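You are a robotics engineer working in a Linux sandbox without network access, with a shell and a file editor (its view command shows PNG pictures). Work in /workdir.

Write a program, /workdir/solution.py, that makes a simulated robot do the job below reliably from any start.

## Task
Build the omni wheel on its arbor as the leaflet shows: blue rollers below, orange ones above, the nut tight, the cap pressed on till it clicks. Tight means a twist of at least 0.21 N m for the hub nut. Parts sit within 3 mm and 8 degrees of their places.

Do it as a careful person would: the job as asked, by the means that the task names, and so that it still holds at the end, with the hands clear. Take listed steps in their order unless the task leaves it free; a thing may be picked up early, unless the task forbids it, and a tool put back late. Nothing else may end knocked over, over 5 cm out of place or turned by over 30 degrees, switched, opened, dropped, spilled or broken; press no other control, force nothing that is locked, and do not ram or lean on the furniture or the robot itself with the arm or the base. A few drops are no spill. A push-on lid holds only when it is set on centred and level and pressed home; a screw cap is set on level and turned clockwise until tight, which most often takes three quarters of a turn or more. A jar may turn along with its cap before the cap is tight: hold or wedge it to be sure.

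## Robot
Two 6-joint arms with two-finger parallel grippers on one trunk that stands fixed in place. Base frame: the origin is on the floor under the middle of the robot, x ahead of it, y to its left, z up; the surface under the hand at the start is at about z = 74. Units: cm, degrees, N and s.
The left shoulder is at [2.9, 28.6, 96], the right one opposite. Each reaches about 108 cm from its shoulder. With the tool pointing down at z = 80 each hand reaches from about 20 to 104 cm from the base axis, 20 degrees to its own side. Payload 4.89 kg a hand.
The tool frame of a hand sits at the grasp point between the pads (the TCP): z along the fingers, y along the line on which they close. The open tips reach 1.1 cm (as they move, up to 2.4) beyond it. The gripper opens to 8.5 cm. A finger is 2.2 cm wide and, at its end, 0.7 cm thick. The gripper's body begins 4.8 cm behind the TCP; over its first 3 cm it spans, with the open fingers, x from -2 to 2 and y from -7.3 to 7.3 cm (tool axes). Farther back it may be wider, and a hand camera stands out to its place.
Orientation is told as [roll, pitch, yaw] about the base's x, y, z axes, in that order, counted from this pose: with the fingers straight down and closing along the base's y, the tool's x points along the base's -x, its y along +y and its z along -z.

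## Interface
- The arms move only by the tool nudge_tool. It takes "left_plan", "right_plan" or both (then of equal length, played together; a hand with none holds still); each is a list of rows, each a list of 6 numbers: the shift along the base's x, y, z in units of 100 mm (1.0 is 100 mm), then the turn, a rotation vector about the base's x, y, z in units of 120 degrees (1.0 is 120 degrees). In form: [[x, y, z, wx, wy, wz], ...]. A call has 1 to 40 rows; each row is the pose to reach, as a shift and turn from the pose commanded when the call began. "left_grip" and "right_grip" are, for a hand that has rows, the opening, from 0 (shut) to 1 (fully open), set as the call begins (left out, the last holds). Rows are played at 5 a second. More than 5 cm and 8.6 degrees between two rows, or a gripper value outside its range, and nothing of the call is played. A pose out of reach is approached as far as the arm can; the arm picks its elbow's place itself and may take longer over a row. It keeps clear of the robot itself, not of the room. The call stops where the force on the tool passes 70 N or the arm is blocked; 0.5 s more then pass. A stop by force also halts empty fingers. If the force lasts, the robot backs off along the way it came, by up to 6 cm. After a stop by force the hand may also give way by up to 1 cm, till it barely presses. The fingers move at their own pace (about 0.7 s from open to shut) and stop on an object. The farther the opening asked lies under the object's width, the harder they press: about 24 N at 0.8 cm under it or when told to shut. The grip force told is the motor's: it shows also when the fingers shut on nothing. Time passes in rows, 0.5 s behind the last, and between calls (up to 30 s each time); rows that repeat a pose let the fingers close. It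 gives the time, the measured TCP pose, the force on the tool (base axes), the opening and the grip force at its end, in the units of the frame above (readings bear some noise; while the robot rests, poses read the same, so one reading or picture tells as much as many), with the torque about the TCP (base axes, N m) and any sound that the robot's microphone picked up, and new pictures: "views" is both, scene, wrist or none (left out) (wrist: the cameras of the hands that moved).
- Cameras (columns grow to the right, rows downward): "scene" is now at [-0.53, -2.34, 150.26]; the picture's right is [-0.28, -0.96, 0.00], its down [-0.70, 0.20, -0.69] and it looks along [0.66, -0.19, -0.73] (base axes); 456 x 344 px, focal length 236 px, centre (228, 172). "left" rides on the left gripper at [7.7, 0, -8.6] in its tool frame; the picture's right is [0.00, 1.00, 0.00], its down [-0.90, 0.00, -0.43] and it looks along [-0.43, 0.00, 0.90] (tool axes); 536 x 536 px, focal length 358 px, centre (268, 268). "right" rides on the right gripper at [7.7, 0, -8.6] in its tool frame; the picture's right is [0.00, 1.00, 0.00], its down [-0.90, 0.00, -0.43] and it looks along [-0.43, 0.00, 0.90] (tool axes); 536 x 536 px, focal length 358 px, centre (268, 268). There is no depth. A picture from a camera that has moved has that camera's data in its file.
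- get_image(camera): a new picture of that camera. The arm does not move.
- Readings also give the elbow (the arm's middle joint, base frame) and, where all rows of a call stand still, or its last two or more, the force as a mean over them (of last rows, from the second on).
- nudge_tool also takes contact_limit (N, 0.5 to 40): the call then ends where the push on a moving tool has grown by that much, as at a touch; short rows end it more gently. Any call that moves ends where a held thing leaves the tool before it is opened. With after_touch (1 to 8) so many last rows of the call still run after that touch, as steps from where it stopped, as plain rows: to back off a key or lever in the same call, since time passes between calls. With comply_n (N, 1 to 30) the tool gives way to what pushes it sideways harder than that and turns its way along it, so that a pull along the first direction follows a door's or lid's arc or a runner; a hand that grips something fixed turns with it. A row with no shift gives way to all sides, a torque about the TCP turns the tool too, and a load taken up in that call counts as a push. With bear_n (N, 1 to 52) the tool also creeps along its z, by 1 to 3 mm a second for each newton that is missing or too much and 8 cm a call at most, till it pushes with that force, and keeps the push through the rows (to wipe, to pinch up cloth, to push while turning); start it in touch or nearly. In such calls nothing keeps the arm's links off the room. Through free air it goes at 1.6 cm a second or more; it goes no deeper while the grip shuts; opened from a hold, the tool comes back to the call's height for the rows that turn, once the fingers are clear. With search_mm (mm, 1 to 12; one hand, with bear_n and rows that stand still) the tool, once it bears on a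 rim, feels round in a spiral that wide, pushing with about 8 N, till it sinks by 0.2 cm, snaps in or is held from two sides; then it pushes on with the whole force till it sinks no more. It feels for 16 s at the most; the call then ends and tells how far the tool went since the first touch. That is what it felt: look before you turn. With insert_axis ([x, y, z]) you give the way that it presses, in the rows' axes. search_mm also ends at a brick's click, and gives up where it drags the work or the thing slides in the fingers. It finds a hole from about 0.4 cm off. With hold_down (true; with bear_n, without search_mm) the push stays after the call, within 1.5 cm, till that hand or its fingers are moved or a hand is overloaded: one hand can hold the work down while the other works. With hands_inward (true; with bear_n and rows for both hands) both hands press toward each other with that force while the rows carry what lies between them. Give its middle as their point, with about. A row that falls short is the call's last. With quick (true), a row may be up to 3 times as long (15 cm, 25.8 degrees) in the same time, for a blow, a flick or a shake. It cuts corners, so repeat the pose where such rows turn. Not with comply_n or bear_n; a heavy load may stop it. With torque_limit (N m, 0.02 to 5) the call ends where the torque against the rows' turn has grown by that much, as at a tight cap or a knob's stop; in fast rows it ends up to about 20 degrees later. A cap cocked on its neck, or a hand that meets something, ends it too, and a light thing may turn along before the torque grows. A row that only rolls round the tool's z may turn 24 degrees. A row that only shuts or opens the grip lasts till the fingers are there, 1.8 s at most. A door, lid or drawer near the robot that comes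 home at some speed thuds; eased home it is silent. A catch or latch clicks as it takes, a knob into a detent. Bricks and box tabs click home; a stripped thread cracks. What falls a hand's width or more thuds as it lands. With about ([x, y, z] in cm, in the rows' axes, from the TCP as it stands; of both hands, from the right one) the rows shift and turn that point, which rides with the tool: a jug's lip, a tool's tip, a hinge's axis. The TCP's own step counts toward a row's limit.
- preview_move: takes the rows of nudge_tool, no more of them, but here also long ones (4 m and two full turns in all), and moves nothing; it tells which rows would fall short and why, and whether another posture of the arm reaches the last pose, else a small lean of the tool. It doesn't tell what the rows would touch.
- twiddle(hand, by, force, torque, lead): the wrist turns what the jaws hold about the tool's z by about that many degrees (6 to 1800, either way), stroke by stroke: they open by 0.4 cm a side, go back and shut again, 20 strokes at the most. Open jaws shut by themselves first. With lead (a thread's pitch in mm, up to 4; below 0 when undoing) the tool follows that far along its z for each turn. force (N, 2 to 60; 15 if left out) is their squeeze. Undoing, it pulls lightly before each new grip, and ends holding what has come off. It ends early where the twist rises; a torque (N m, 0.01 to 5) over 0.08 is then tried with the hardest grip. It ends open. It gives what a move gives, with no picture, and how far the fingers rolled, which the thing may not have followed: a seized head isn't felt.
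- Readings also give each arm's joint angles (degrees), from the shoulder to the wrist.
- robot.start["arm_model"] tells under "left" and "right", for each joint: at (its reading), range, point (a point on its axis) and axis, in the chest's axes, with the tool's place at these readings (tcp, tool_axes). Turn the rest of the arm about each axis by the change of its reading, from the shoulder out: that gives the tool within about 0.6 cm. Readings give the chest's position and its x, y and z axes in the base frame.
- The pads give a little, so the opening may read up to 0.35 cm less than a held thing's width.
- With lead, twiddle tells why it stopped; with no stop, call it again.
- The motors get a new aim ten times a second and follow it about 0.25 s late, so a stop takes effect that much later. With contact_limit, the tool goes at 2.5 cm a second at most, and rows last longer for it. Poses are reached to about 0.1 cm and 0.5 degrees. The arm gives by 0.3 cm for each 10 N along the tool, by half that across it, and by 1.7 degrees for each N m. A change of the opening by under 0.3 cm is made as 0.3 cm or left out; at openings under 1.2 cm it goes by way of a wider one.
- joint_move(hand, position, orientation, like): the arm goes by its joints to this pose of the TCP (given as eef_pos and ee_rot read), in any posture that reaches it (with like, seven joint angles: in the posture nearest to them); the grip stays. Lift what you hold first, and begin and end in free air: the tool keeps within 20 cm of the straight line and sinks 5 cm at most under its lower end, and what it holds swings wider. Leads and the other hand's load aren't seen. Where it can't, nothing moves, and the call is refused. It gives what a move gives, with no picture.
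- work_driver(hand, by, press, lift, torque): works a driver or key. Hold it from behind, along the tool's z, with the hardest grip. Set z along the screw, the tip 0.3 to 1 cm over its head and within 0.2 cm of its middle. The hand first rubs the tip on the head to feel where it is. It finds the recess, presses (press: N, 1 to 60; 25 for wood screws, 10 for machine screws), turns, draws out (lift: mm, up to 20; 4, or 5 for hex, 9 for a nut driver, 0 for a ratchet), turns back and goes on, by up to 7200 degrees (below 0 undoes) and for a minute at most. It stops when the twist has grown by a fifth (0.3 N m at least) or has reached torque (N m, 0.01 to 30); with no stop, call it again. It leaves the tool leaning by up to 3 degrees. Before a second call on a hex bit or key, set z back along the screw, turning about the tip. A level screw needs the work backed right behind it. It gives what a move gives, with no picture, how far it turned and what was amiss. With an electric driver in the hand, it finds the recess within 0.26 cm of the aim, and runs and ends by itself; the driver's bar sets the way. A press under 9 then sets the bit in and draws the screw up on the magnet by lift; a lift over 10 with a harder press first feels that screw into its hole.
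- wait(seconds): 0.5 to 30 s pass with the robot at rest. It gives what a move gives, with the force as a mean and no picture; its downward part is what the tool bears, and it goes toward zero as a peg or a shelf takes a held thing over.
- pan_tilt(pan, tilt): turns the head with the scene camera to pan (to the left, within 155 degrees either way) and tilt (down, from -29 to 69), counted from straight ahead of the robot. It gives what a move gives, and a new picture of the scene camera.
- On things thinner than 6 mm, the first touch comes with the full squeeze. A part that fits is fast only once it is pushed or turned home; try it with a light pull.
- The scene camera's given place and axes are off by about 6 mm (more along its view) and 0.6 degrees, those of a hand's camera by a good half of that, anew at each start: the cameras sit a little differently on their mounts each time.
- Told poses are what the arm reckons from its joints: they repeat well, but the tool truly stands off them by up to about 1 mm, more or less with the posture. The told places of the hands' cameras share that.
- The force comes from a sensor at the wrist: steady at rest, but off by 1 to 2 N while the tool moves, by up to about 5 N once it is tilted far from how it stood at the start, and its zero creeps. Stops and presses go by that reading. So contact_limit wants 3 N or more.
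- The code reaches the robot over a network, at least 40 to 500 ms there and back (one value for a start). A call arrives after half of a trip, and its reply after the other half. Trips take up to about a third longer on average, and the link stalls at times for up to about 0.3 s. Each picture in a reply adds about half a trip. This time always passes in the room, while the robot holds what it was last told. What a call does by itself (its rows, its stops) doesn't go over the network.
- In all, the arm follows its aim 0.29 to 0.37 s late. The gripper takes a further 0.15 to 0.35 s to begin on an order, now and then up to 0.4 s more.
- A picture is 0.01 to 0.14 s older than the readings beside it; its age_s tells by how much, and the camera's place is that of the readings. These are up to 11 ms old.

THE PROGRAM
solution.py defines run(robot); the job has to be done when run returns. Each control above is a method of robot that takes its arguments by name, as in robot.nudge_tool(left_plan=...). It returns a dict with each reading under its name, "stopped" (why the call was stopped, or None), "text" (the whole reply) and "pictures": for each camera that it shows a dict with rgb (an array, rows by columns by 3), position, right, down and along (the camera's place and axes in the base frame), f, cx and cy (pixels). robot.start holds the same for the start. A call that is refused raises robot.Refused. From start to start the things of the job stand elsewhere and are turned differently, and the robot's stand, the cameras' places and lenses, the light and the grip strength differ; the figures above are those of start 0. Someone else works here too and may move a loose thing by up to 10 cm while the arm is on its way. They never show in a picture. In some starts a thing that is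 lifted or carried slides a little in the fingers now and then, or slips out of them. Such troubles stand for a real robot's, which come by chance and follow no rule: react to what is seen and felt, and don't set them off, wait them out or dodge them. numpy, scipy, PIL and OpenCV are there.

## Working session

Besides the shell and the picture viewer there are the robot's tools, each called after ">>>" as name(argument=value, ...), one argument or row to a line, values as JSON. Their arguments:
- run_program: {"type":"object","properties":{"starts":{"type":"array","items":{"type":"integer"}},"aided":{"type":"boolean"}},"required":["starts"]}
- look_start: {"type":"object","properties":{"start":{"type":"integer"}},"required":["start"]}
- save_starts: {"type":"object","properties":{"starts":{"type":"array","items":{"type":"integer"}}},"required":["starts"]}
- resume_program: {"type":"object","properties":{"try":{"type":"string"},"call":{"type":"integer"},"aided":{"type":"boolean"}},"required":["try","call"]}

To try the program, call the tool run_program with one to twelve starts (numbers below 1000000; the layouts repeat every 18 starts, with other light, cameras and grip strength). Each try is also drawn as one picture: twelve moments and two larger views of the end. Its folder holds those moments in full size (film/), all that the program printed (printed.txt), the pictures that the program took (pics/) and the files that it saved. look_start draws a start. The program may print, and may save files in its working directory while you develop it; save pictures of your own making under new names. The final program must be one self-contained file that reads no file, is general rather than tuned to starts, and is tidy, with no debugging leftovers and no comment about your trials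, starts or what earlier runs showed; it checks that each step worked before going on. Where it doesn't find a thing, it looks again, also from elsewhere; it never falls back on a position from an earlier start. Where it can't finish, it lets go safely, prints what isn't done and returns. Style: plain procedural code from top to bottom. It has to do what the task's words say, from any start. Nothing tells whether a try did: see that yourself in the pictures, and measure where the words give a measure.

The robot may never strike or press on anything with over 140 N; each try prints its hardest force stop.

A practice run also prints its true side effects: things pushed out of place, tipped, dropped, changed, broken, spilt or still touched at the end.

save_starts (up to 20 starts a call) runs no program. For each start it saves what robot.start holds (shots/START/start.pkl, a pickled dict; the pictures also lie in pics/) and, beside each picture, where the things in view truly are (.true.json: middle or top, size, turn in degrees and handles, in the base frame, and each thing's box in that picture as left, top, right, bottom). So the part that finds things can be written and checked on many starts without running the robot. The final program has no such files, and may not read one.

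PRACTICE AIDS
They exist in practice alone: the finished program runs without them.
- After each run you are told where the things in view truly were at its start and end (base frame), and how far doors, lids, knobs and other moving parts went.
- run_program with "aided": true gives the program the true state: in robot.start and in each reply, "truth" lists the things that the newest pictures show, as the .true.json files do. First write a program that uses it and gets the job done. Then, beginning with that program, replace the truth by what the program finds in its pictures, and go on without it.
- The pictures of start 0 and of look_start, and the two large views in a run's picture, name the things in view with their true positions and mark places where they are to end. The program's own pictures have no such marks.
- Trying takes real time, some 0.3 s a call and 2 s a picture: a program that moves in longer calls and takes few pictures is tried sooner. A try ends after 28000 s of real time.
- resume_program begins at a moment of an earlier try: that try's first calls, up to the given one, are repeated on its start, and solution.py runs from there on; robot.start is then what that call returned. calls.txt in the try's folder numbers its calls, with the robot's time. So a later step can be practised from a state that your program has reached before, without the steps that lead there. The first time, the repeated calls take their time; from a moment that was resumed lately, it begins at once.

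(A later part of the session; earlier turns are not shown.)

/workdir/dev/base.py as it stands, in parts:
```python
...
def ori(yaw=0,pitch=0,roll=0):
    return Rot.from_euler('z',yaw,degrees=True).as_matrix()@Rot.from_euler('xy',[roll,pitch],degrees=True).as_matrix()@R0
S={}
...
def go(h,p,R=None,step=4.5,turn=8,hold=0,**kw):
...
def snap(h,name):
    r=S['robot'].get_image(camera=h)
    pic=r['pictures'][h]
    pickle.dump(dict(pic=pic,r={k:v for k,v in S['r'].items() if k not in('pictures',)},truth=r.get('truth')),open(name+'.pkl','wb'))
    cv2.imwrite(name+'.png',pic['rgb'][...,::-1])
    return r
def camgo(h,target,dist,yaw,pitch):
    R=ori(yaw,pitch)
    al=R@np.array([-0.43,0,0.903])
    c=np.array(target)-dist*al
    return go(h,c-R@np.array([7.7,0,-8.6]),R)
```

```bash
cd /workdir; ls -R runs/003_start0 | head -80; cat runs/003_start0/calls.txt | head -8; cat > dev/m.py <<'E'
import sys,cv2,numpy as np
# usage: m.py out cols scale rot files...
out,cols,sc,rot=sys.argv[1],int(sys.argv[2]),float(sys.argv[3]),int(sys.argv[4])
ims=[]
for f in sys.argv[5:]:
    im=cv2.imread(f)
    if rot: im=im[::-1,::-1].copy()
    im=cv2.resize(im,None,fx=sc,fy=sc,interpolation=cv2.INTER_CUBIC if sc>1 else cv2.INTER_AREA)
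    cv2.putText(im,'/'.join(f.split('/')[-3:])[-38:],(4,14),0,0.45,(0,255,255),1)
    ims.append(im)
H=max(i.shape[0] for i in ims);W=max(i.shape[1] for i in ims)
ims=[cv2.copyMakeBorder(i,0,H-i.shape[0],0,W-i.shape[1],0) for i in ims]
while len(ims)%cols: ims.append(ims[0]*0)
cv2.imwrite(out,np.vstack([np.hstack(ims[i:i+cols]) for i in range(0,len(ims),cols)]))
E
D=runs/003_start0; python3 dev/m.py view/a.png 2 1.5 1 $D/leaf0.png $D/leaf1.png $D/leaf2.png $D/leaf3.png
```

```text
runs/003_start0:
arb0.pkl
arb0.png
arb1.pkl
arb1.png
arb2.pkl
arb2.png
calls.txt
cap0.pkl
cap0.png
cov0.pkl
cov0.png
cov1.pkl
cov1.png
film
film.png
leaf0.pkl
leaf0.png
leaf1.pkl
leaf1.png
leaf2.pkl
leaf2.png
leaf3.pkl
leaf3.png
mid0.pkl
mid0.png
mid1.pkl
mid1.png
nut0.pkl
nut0.png
over.pkl
over.png
pics
printed.txt
rack0.pkl
rack0.png
solution.py

runs/003_start0/film:
00_0s.png
01_6s.png
02_6s.png
03_12s.png
04_17s.png
05_22s.png
06_22s.png
07_30s.png
08_36s.png
09_41s.png
10_41s.png
11_44s.png

runs/003_start0/pics:
000_left.json
000_left.png
000_right.json
000_right.png
000_scene.json
000_scene.png
002_right.json
002_right.png
004_right.json
004_right.png
007_right.json
007_right.png
009_right.json
009_right.png
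011_right.json
011_right.png
015_right.json
015_right.png
017_right.json
017_right.png
021_right.json
021_right.png
026_right.json
026_right.png
028_right.json
028_right.png
033_right.json
1 1.9 s nudge_tool
2 2.1 s get_image
3 4.0 s nudge_tool
4 4.2 s get_image
5 5.7 s nudge_tool
6 5.9 s get_image
7 7.8 s nudge_tool
8 8.0 s get_image
```

View /workdir/view/a.png

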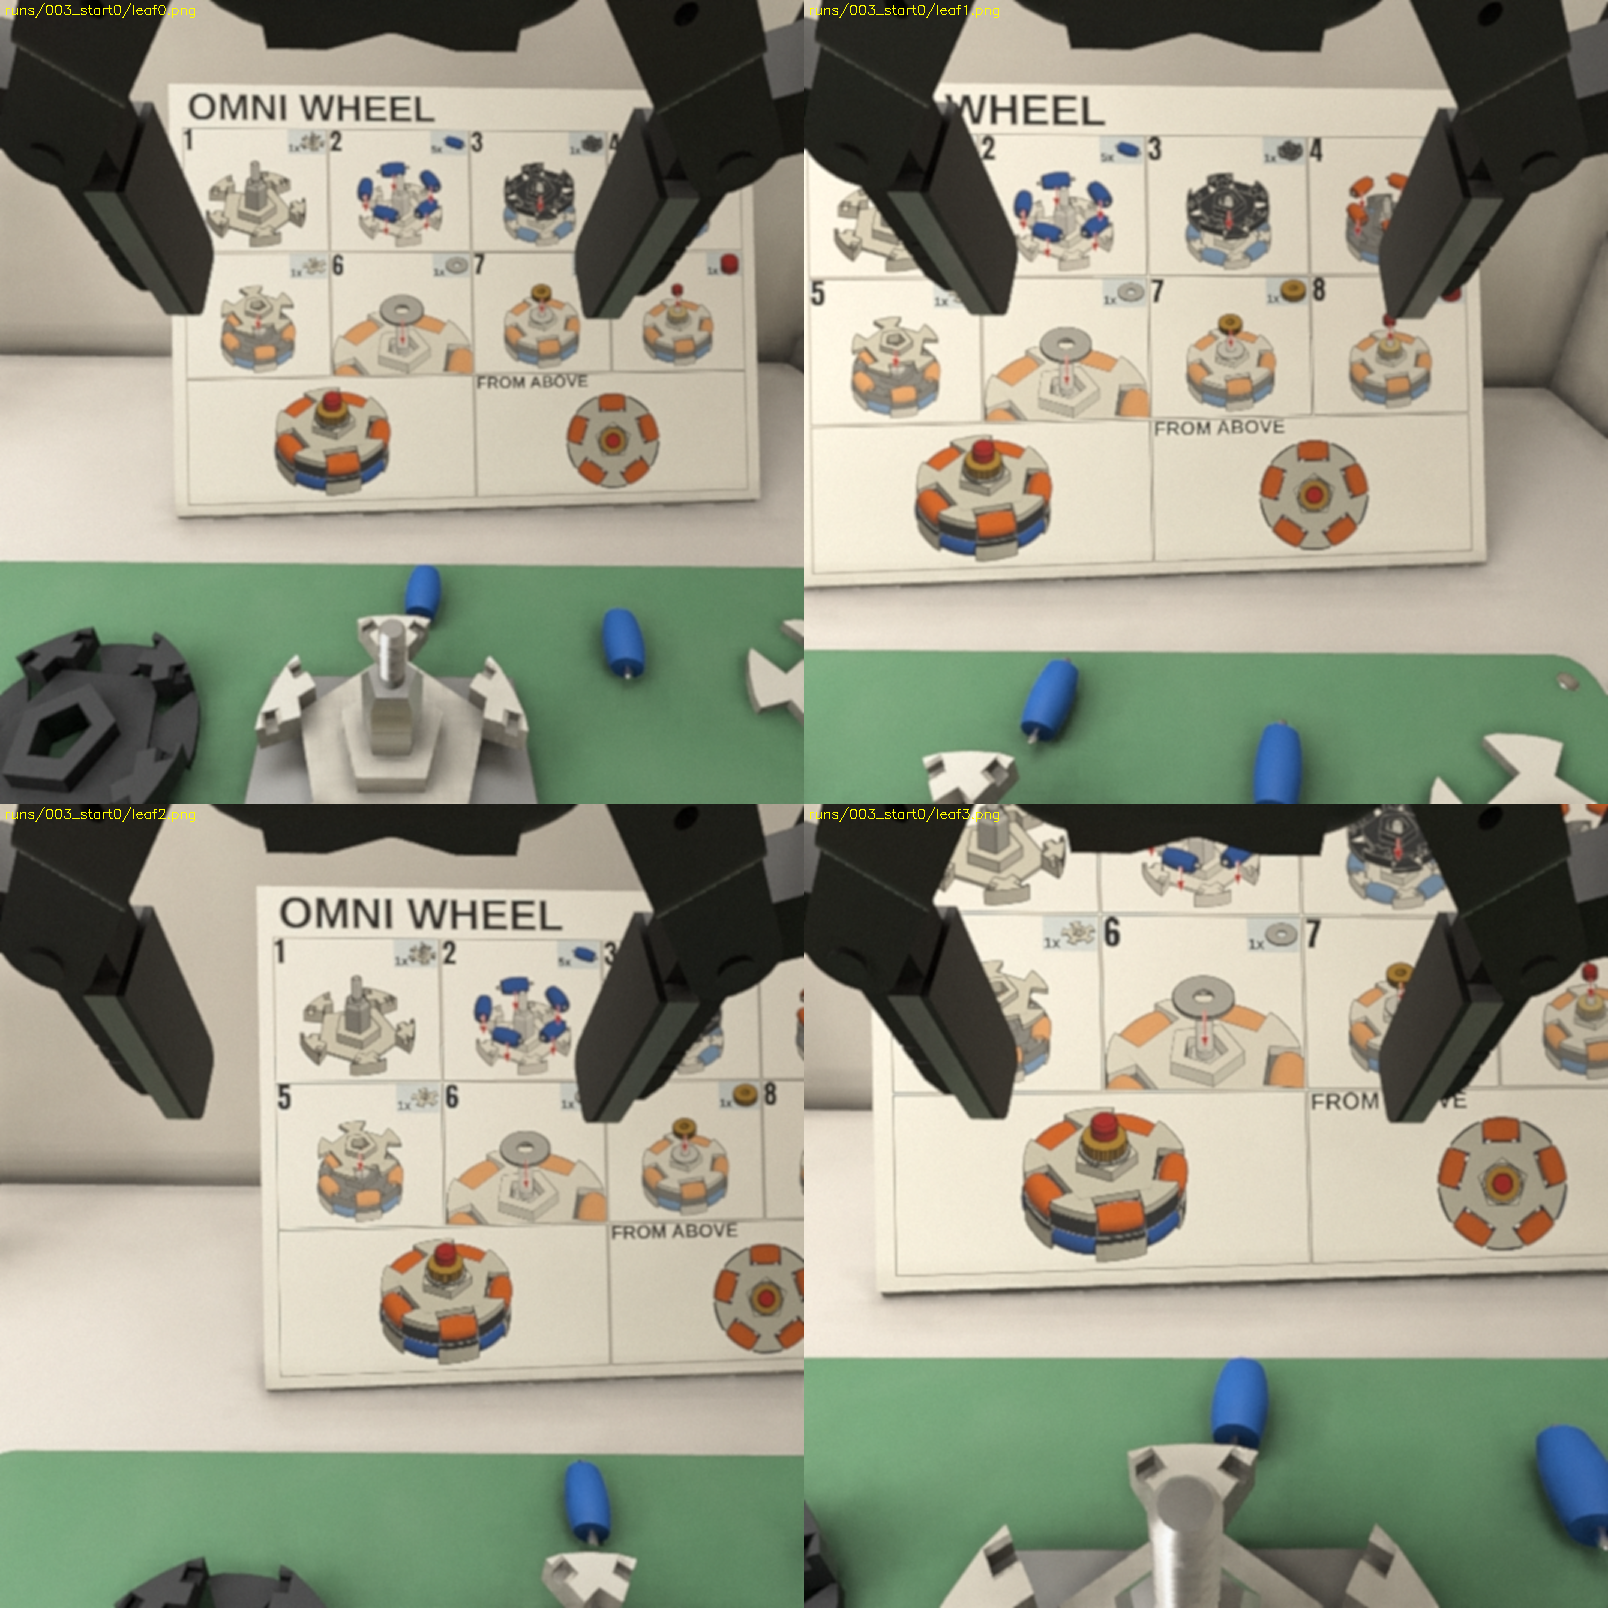

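```bash
cd /workdir; D=runs/003_start0; python3 dev/m.py view/a.png 2 1.4 1 $D/over.png $D/arb0.png $D/arb1.png $D/arb2.png;  python3 dev/m.py view/b.png 2 1.4 1 $D/mid0.png $D/mid1.png $D/cov0.png $D/cov1.png; python3 dev/m.py view/c.png 3 1.0 1 $D/nut0.png $D/cap0.png $D/rack0.png
```

```text
(no output)
```

View /workdir/view/a.png

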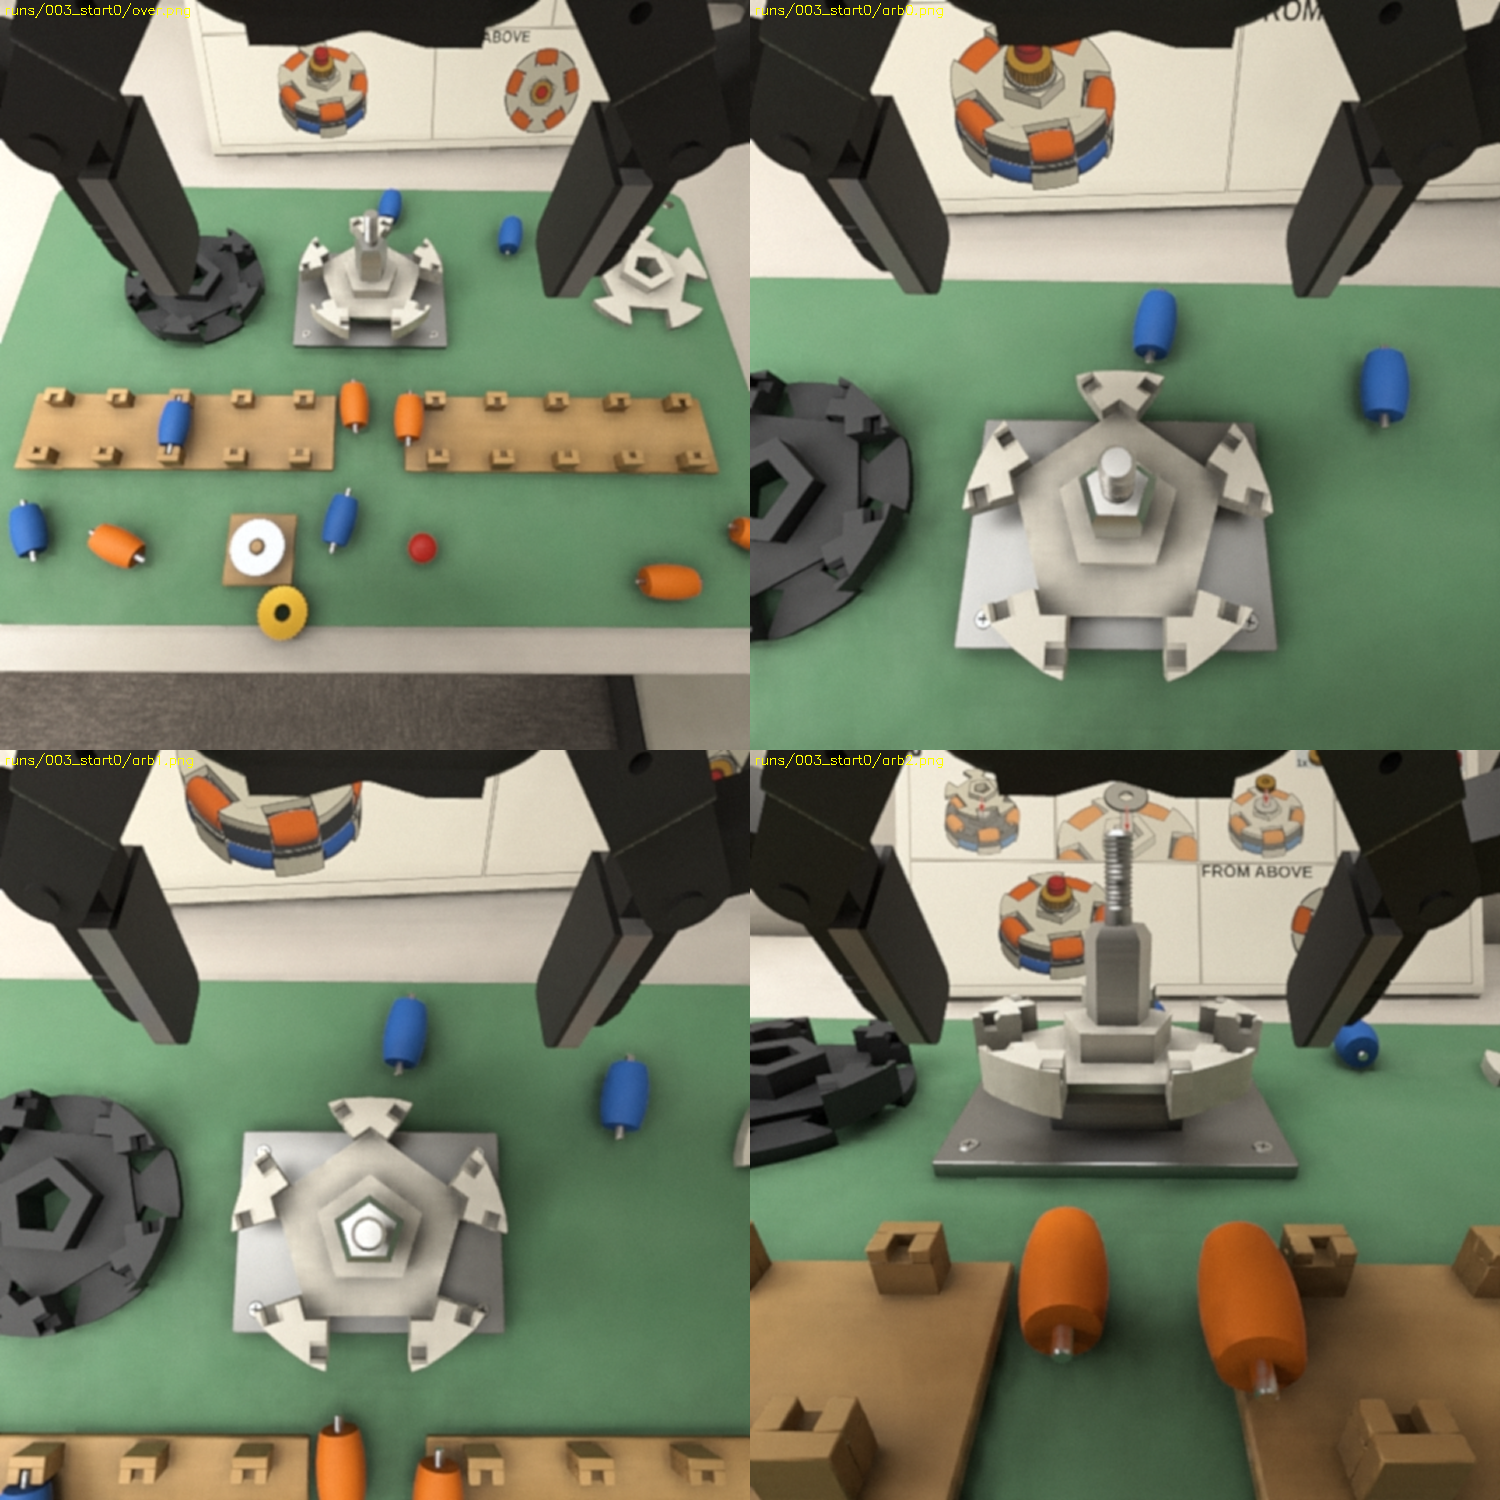

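View /workdir/view/b.png

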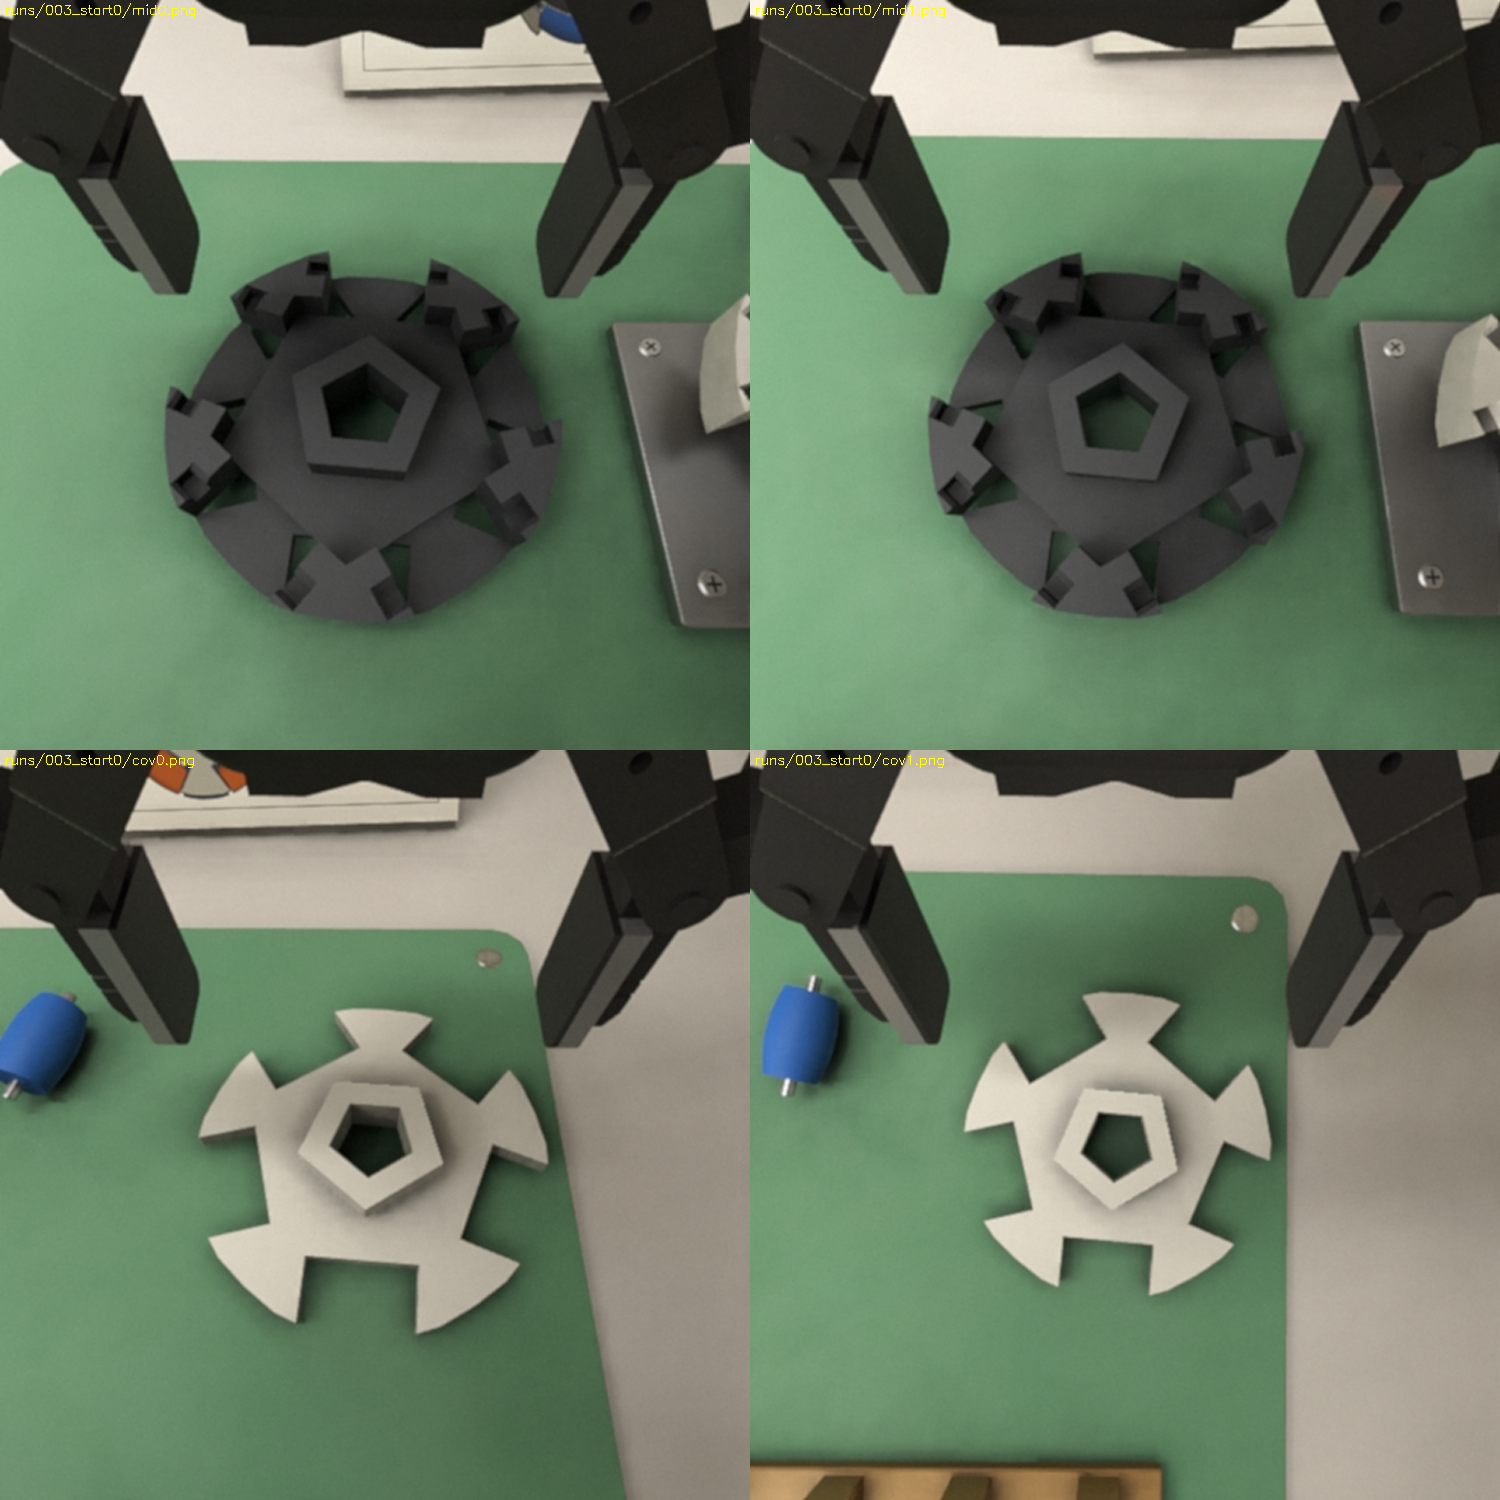

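View /workdir/view/c.png

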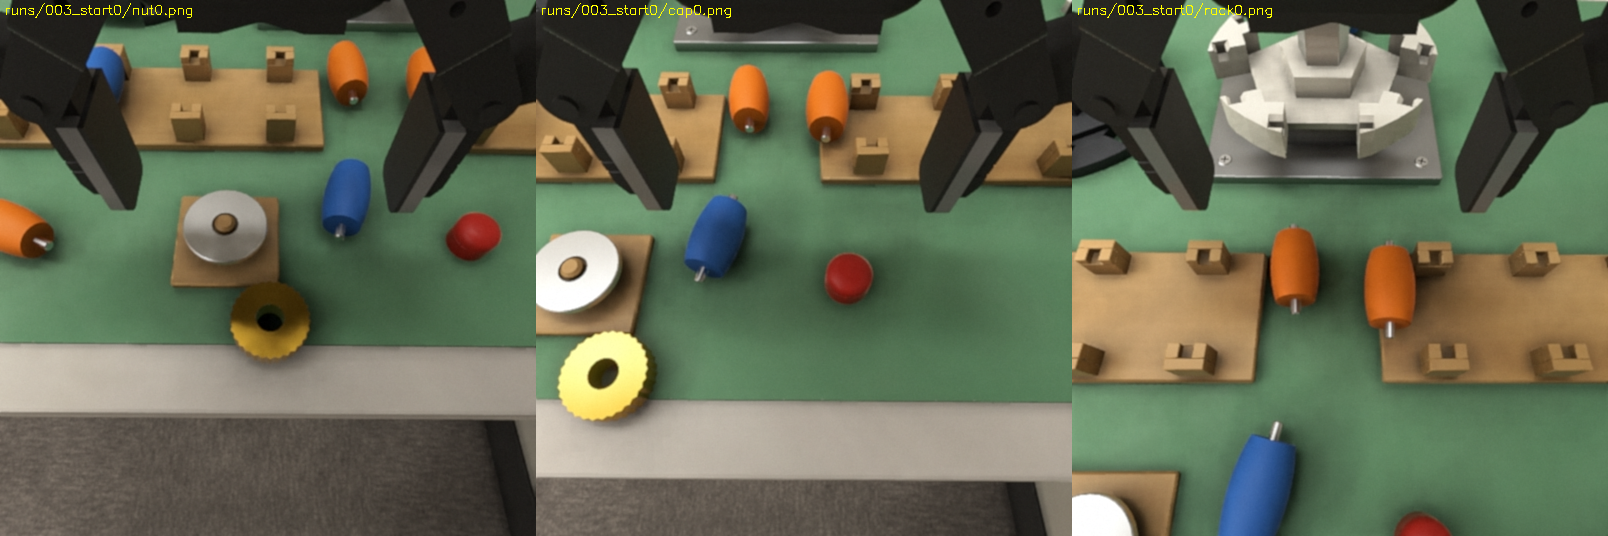

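```bash
cd /workdir; cat dev/base.py > solution.py; cat >> solution.py <<'E'
def run(robot):
    S['robot']=robot;S['r']=robot.start
    h='right'
    T=[t for t in robot.start['truth'] if t['name']=='hub washer'][0]['centre']
    A=np.array([T[0]+19.5,T[1]-7,78])
    go(h,[A[0]-5,A[1],98],ori(0,0))
    k=0
    for yaw,pitch,dist in [(0,0,20),(0,25,19),(60,0,20),(120,0,20),(150,10,20),(75,10,24),(0,-15,24),(-60,0,20),(-120,0,20),(-170,10,20),(-90,25,20),(-30,-25,19)]:
        r=camgo(h,A,dist,yaw,pitch); print(yaw,pitch,r['stopped'],r['right_eef_pos'],r['right_joint angles'])
        snap(h,'A%02d'%k);k+=1
    go(h,[A[0]-5,A[1],98],ori(0,0))
    for name,tag in [('middle carrier','M'),('wheel cover','C')]:
        B=np.array([t for t in robot.start['truth'] if t['name']==name][0]['centre'])
        go(h,[B[0]-5,B[1],95],ori(0,0))
        k=0
        for yaw,pitch,dist in [(0,-25,17),(0,20,17),(60,-10,17),(120,0,18),(30,0,25),(-60,-10,17),(-120,0,18)]:
            if tag=='M' and yaw==-60: continue
            if tag=='M' and yaw==-120: continue
            r=camgo(h,B,dist,yaw,pitch); print(yaw,pitch,r['stopped'],r['right_eef_pos'],r['right_joint angles'])
            snap(h,tag+'%02d'%k);k+=1
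        go(h,[B[0]-5,B[1],95],ori(0,0))
    go(h,[70,-20,95],ori(0,0))
    for g in [1,0.6,0.4,0.25,0]:
        r=go(h,[70,-20,95],ori(0,0),grip=g,hold=5); print(g,r['right_opening'],r['right_gripper_force'])
        snap(h,'G%03d'%(g*100))
    go(h,[62,-26,79],ori(0,0))
    for g in [0,0.25,0.4,0.6]:
        go(h,[62,-26,78],ori(0,0),grip=g,hold=5)
        r=go(h,[62,-26,74.5],ori(0,0),step=0.2,contact_limit=3)
        print(g,r['text'])
    go(h,[62,-26,90],ori(0,0))
    print(robot.preview_move(right_plan=[[2.6,4.0,-1.2,0,0,0]])['text'])
E
```

```text
(no output)
```

>>> run_program(
  starts=[0],
  aided=true,
)

```text
start 0: the program ran to its end; ended at 117 s after 76 calls; force stops 0; side effects: none; picture: runs/004_start0/film.png
truly, at the start (base frame, cm): middle carrier middle [81.4, -0.4, 75.2], turned 121.0 degrees; wheel cover middle [83.0, -37.3, 75.0], turned -131.0 degrees; blue roller middle [62.7, -12.7, 75.2], turned 166.0 degrees; blue roller middle [89.7, -16.1, 75.2], turned -9.0 degrees; blue roller middle [69.0, -1.0, 75.9], turned 0.0 degrees; blue roller middle [62.0, 7.4, 75.2], turned -153.0 degrees; blue roller middle [86.7, -26.5, 75.2], turned -12.0 degrees; orange roller middle [61.1, 1.5, 75.2], turned -115.0 degrees; orange roller middle [59.1, -33.4, 75.2], turned 90.0 degrees; orange roller middle [70.8, -13.4, 75.2], turned 4.0 degrees; orange roller middle [61.8, -40.0, 75.2], turned -112.0 degrees; orange roller middle [69.7, -17.3, 75.7], turned 177.0 degrees; hub washer middle [61.0, -7.5, 75.5], turned -90.0 degrees; hub nut middle [57.3, -9.3, 74.7], turned 85.0 degrees; hub cap middle [61.1, -18.0, 74.9], turned 113.0 degrees; network module middle [66.5, 36.5, 75.8], turned -90.0 degrees
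truly, at the end (base frame, cm): middle carrier middle [81.4, -0.4, 75.2], turned 121.0 degrees; wheel cover middle [83.0, -37.3, 75.0], turned -131.0 degrees; blue roller middle [62.7, -12.7, 75.2], turned 166.0 degrees; blue roller middle [89.7, -16.1, 75.2], turned -9.0 degrees; blue roller middle [69.0, -1.0, 75.9], turned 0.0 degrees; blue roller middle [62.0, 7.4, 75.2], turned -153.0 degrees; blue roller middle [86.7, -26.5, 75.2], turned -12.0 degrees; orange roller middle [61.1, 1.5, 75.2], turned -115.0 degrees; orange roller middle [59.1, -33.4, 75.2], turned 90.0 degrees; orange roller middle [70.8, -13.4, 75.2], turned 4.0 degrees; orange roller middle [61.8, -40.0, 75.2], turned -112.0 degrees; orange roller middle [69.7, -17.3, 75.7], turned 177.0 degrees; hub washer middle [61.0, -7.5, 75.5], turned -90.0 degrees; hub nut middle [57.3, -9.3, 74.7], turned 85.0 degrees; hub cap middle [61.1, -18.0, 74.9], turned 113.0 degrees; lower carrier middle [80.6, -14.5, 80.1], turned -90.0 degrees
right_joint angles: [2.6, 32.4, 0.0, 109.9, 142.3, 90.0, 2.4]
right_elbow: [28.71, -40.18, 131.9]
right joints allow a turn about the tool's z of: [170.0, -170.0]
chest position: [-0.0, -0.0, 95.99]
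chest axes: [[1.0, 0.0, 0.0], [0.0, 1.0, 0.0], [0.0, 0.0, 1.0]]
head pan, tilt: [-16.2, 46.5]
stopped in row 9 (right hand): the force on the tool changed by as much as was asked; the commanded pose now lies on the row's line, as far along as the tool got
0.4 time_s: 110.5
left_eef_pos: [53.33, 17.26, 105.77]
left_ee_rot: [0.0, 0.0, 0.0]
left_contact_force: [-0.6, 0.5, 1.0]
left_ft_torque: [-0.09, -0.09, 0.0]
left_opening: 8.53
left_gripper_force: 0.1
left_joint angles: [13.1, 4.6, 0.0, 97.7, 102.3, 90.0, 13.0]
left_elbow: [9.19, 40.48, 138.4]
right_eef_pos: [62.02, -26.0, 76.52]
right_ee_rot: [0.0, 0.0, -0.2]
right_contact_force: [0.3, -0.3, 1.1]
right_ft_torque: [0.04, 0.03, 0.01]
right_opening: 3.4
right_gripper_force: 0.2
right_joint angles: [2.6, 32.5, 0.0, 109.9, 142.4, 90.0, 2.9]
right_elbow: [28.79, -40.2, 131.79]
right joints allow a turn about the tool's z of: [170.0, -170.0]
chest position: [-0.0, -0.0, 95.99]
chest axes: [[1.0, 0.0, 0.0], [0.0, 1.0, 0.0], [0.0, 0.0, 1.0]]
head pan, tilt: [-16.2, 46.5]
stopped in row 10 (right hand): the force on the tool changed by as much as was asked; the commanded pose now lies on the row's line, as far along as the tool got
0.6 time_s: 115.4
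left_eef_pos: [53.33, 17.26, 105.77]
left_ee_rot: [0.0, 0.0, 0.0]
left_contact_force: [-0.5, 0.3, 0.9]
left_ft_torque: [-0.05, -0.09, 0.0]
left_opening: 8.53
left_gripper_force: 0.0
left_joint angles: [13.1, 4.6, 0.0, 97.7, 102.3, 90.0, 13.0]
left_elbow: [9.19, 40.48, 138.4]
right_eef_pos: [61.98, -25.98, 76.29]
right_ee_rot: [0.0, 0.0, -0.2]
right_contact_force: [-0.3, -0.5, 1.4]
right_ft_torque: [0.08, -0.02, 0.02]
right_opening: 5.08
right_gripper_force: 0.0
right_joint angles: [2.7, 32.8, 0.0, 110.1, 142.8, 90.0, 2.9]
right_elbow: [28.99, -40.21, 131.7]
right joints allow a turn about the tool's z of: [170.0, -170.0]
chest position: [-0.0, -0.0, 95.99]
chest axes: [[1.0, 0.0, 0.0], [0.0, 1.0, 0.0], [0.0, 0.0, 1.0]]
head pan, tilt: [-16.2, 46.5]
stopped in row 11 (right hand): the force on the tool changed by as much as was asked; the commanded pose now lies on the row's line, as far along as the tool got
right hand would fall short: row 1 (row 1: joint 3 at its end (1 is at the shoulder); short by 7.8 cm and 0.0 degrees; no clear posture reaches the last pose from here)
```

```bash
cd /workdir; D=runs/004_start0; grep -v -e '^left' -e '^chest' -e head -e elbow -e allow $D/printed.txt | cut -c1-150| head -64; python3 dev/m.py view/a.png 4 0.75 0 $D/A*.png;  python3 dev/m.py view/b.png 3 1 0 $D/G*.png
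```

```text
0 0 None [79.5, -14.36, 87.43] [10.8, 46.2, 0.0, 64.4, 110.7, 90.0, 10.8]
0 25 None [83.15, -14.55, 86.08] [9.1, 77.0, 0.0, 3.3, 58.8, 86.5, 8.4]
60 0 None [79.99, -15.3, 87.42] [10.2, 46.4, 0.0, 64.1, 110.5, 90.4, -49.7]
120 0 None [80.96, -15.25, 87.5] [9.9, 47.8, 0.0, 61.3, 109.0, 89.9, -110.3]
150 10 None [79.85, -14.16, 87.44] [13.0, 44.4, 0.0, 70.2, 121.6, 96.9, -137.3]
75 10 None [80.42, -14.74, 91.32] [13.1, 49.3, 0.0, 52.0, 96.6, 98.9, -61.4]
0 -15 None [74.56, -14.51, 89.95] [12.4, 33.9, 0.0, 87.6, 136.1, 93.1, 11.9]
-60 0 None [80.06, -13.78, 87.48] [11.1, 47.4, 0.0, 62.0, 109.1, 89.9, 71.2]
-120 0 None [80.98, -13.72, 87.47] [11.1, 48.7, 0.0, 59.8, 108.3, 90.1, 131.2]
-170 10 None [79.9, -14.63, 87.48] [10.4, 42.7, 0.0, 73.7, 125.5, 89.7, 175.5]
-90 25 None [80.42, -17.66, 87.0] [0.6, 44.0, 0.0, 72.8, 117.2, 65.1, 90.5]
-30 -25 None [77.03, -12.5, 85.51] [18.3, 42.3, 0.0, 83.5, 142.8, 108.6, 45.6]
0 -25 None [78.89, -0.37, 81.53] [23.3, 51.2, 0.0, 74.7, 148.8, 99.3, 21.0]
0 20 None [83.08, -0.41, 81.39] [18.6, 81.1, 0.0, 2.4, 72.9, 86.5, 18.4]
60 -10 None [81.08, -1.07, 81.88] [17.7, 55.4, 0.0, 58.1, 121.0, 83.4, -41.6]
120 0 None [81.32, -0.44, 82.87] [19.9, 61.0, 0.0, 43.1, 103.5, 89.9, -100.2]
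30 0 None [78.77, -1.93, 89.18] [19.6, 52.3, 0.0, 50.4, 103.0, 90.2, -10.2]
0 -25 None [80.46, -37.4, 81.23] [-7.9, 40.8, 0.0, 97.4, 163.1, 86.7, -7.0]
0 20 None [85.7, -37.28, 81.2] [-5.7, 66.2, 0.0, 32.2, 78.5, 91.9, -5.3]
60 -10 None [82.58, -37.97, 81.7] [-10.0, 45.2, 0.0, 77.2, 126.0, 80.8, -69.8]
120 0 None [83.02, -37.32, 82.71] [-6.5, 47.3, 0.0, 69.9, 116.9, 90.0, -126.4]
30 0 None [80.39, -38.83, 88.94] [-7.9, 39.7, 0.0, 73.8, 113.8, 90.0, -38.1]
-60 -10 None [82.61, -36.65, 81.76] [-3.5, 46.2, 0.0, 75.8, 127.4, 98.0, 56.4]
-120 0 None [82.98, -37.25, 82.68] [-6.4, 47.2, 0.0, 70.2, 117.2, 90.1, 113.7]
1 8.53 0.0
0.6 5.12 0.0
0.4 3.4 0.0
0.25 2.11 0.0
0 0.0 17.8
0 time_s: 101.3
right_eef_pos: [61.94, -25.98, 76.61]
right_ee_rot: [-0.1, 0.1, -0.2]
right_contact_force: [0.4, -0.1, 1.4]
right_ft_torque: [0.04, 0.05, 0.03]
right_opening: 0.0
right_gripper_force: 18.5
right_joint angles: [2.7, 32.4, 0.0, 110.0, 142.3, 90.1, 2.9]
stopped in row 9 (right hand): the force on the tool changed by as much as was asked; the commanded pose now lies on the row's line, as far along as t
0.25 time_s: 105.8
right_eef_pos: [62.03, -26.0, 76.61]
right_ee_rot: [0.0, 0.1, 0.3]
right_contact_force: [-0.5, -0.3, 1.2]
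right_ft_torque: [0.03, 0.0, 0.03]
right_opening: 2.09
right_gripper_force: 0.0
right_joint angles: [2.6, 32.4, 0.0, 109.9, 142.3, 90.0, 2.4]
stopped in row 9 (right hand): the force on the tool changed by as much as was asked; the commanded pose now lies on the row's line, as far along as t
0.4 time_s: 110.5
right_eef_pos: [62.02, -26.0, 76.52]
right_ee_rot: [0.0, 0.0, -0.2]
right_contact_force: [0.3, -0.3, 1.1]
right_ft_torque: [0.04, 0.03, 0.01]
right_opening: 3.4
right_gripper_force: 0.2
right_joint angles: [2.6, 32.5, 0.0, 109.9, 142.4, 90.0, 2.9]
stopped in row 10 (right hand): the force on the tool changed by as much as was asked; the commanded pose now lies on the row's line, as far along as 
0.6 time_s: 115.4
right_eef_pos: [61.98, -25.98, 76.29]
right_ee_rot: [0.0, 0.0, -0.2]
right_contact_force: [-0.3, -0.5, 1.4]
right_ft_torque: [0.08, -0.02, 0.02]
right_opening: 5.08
right_gripper_force: 0.0
right_joint angles: [2.7, 32.8, 0.0, 110.1, 142.8, 90.0, 2.9]
```

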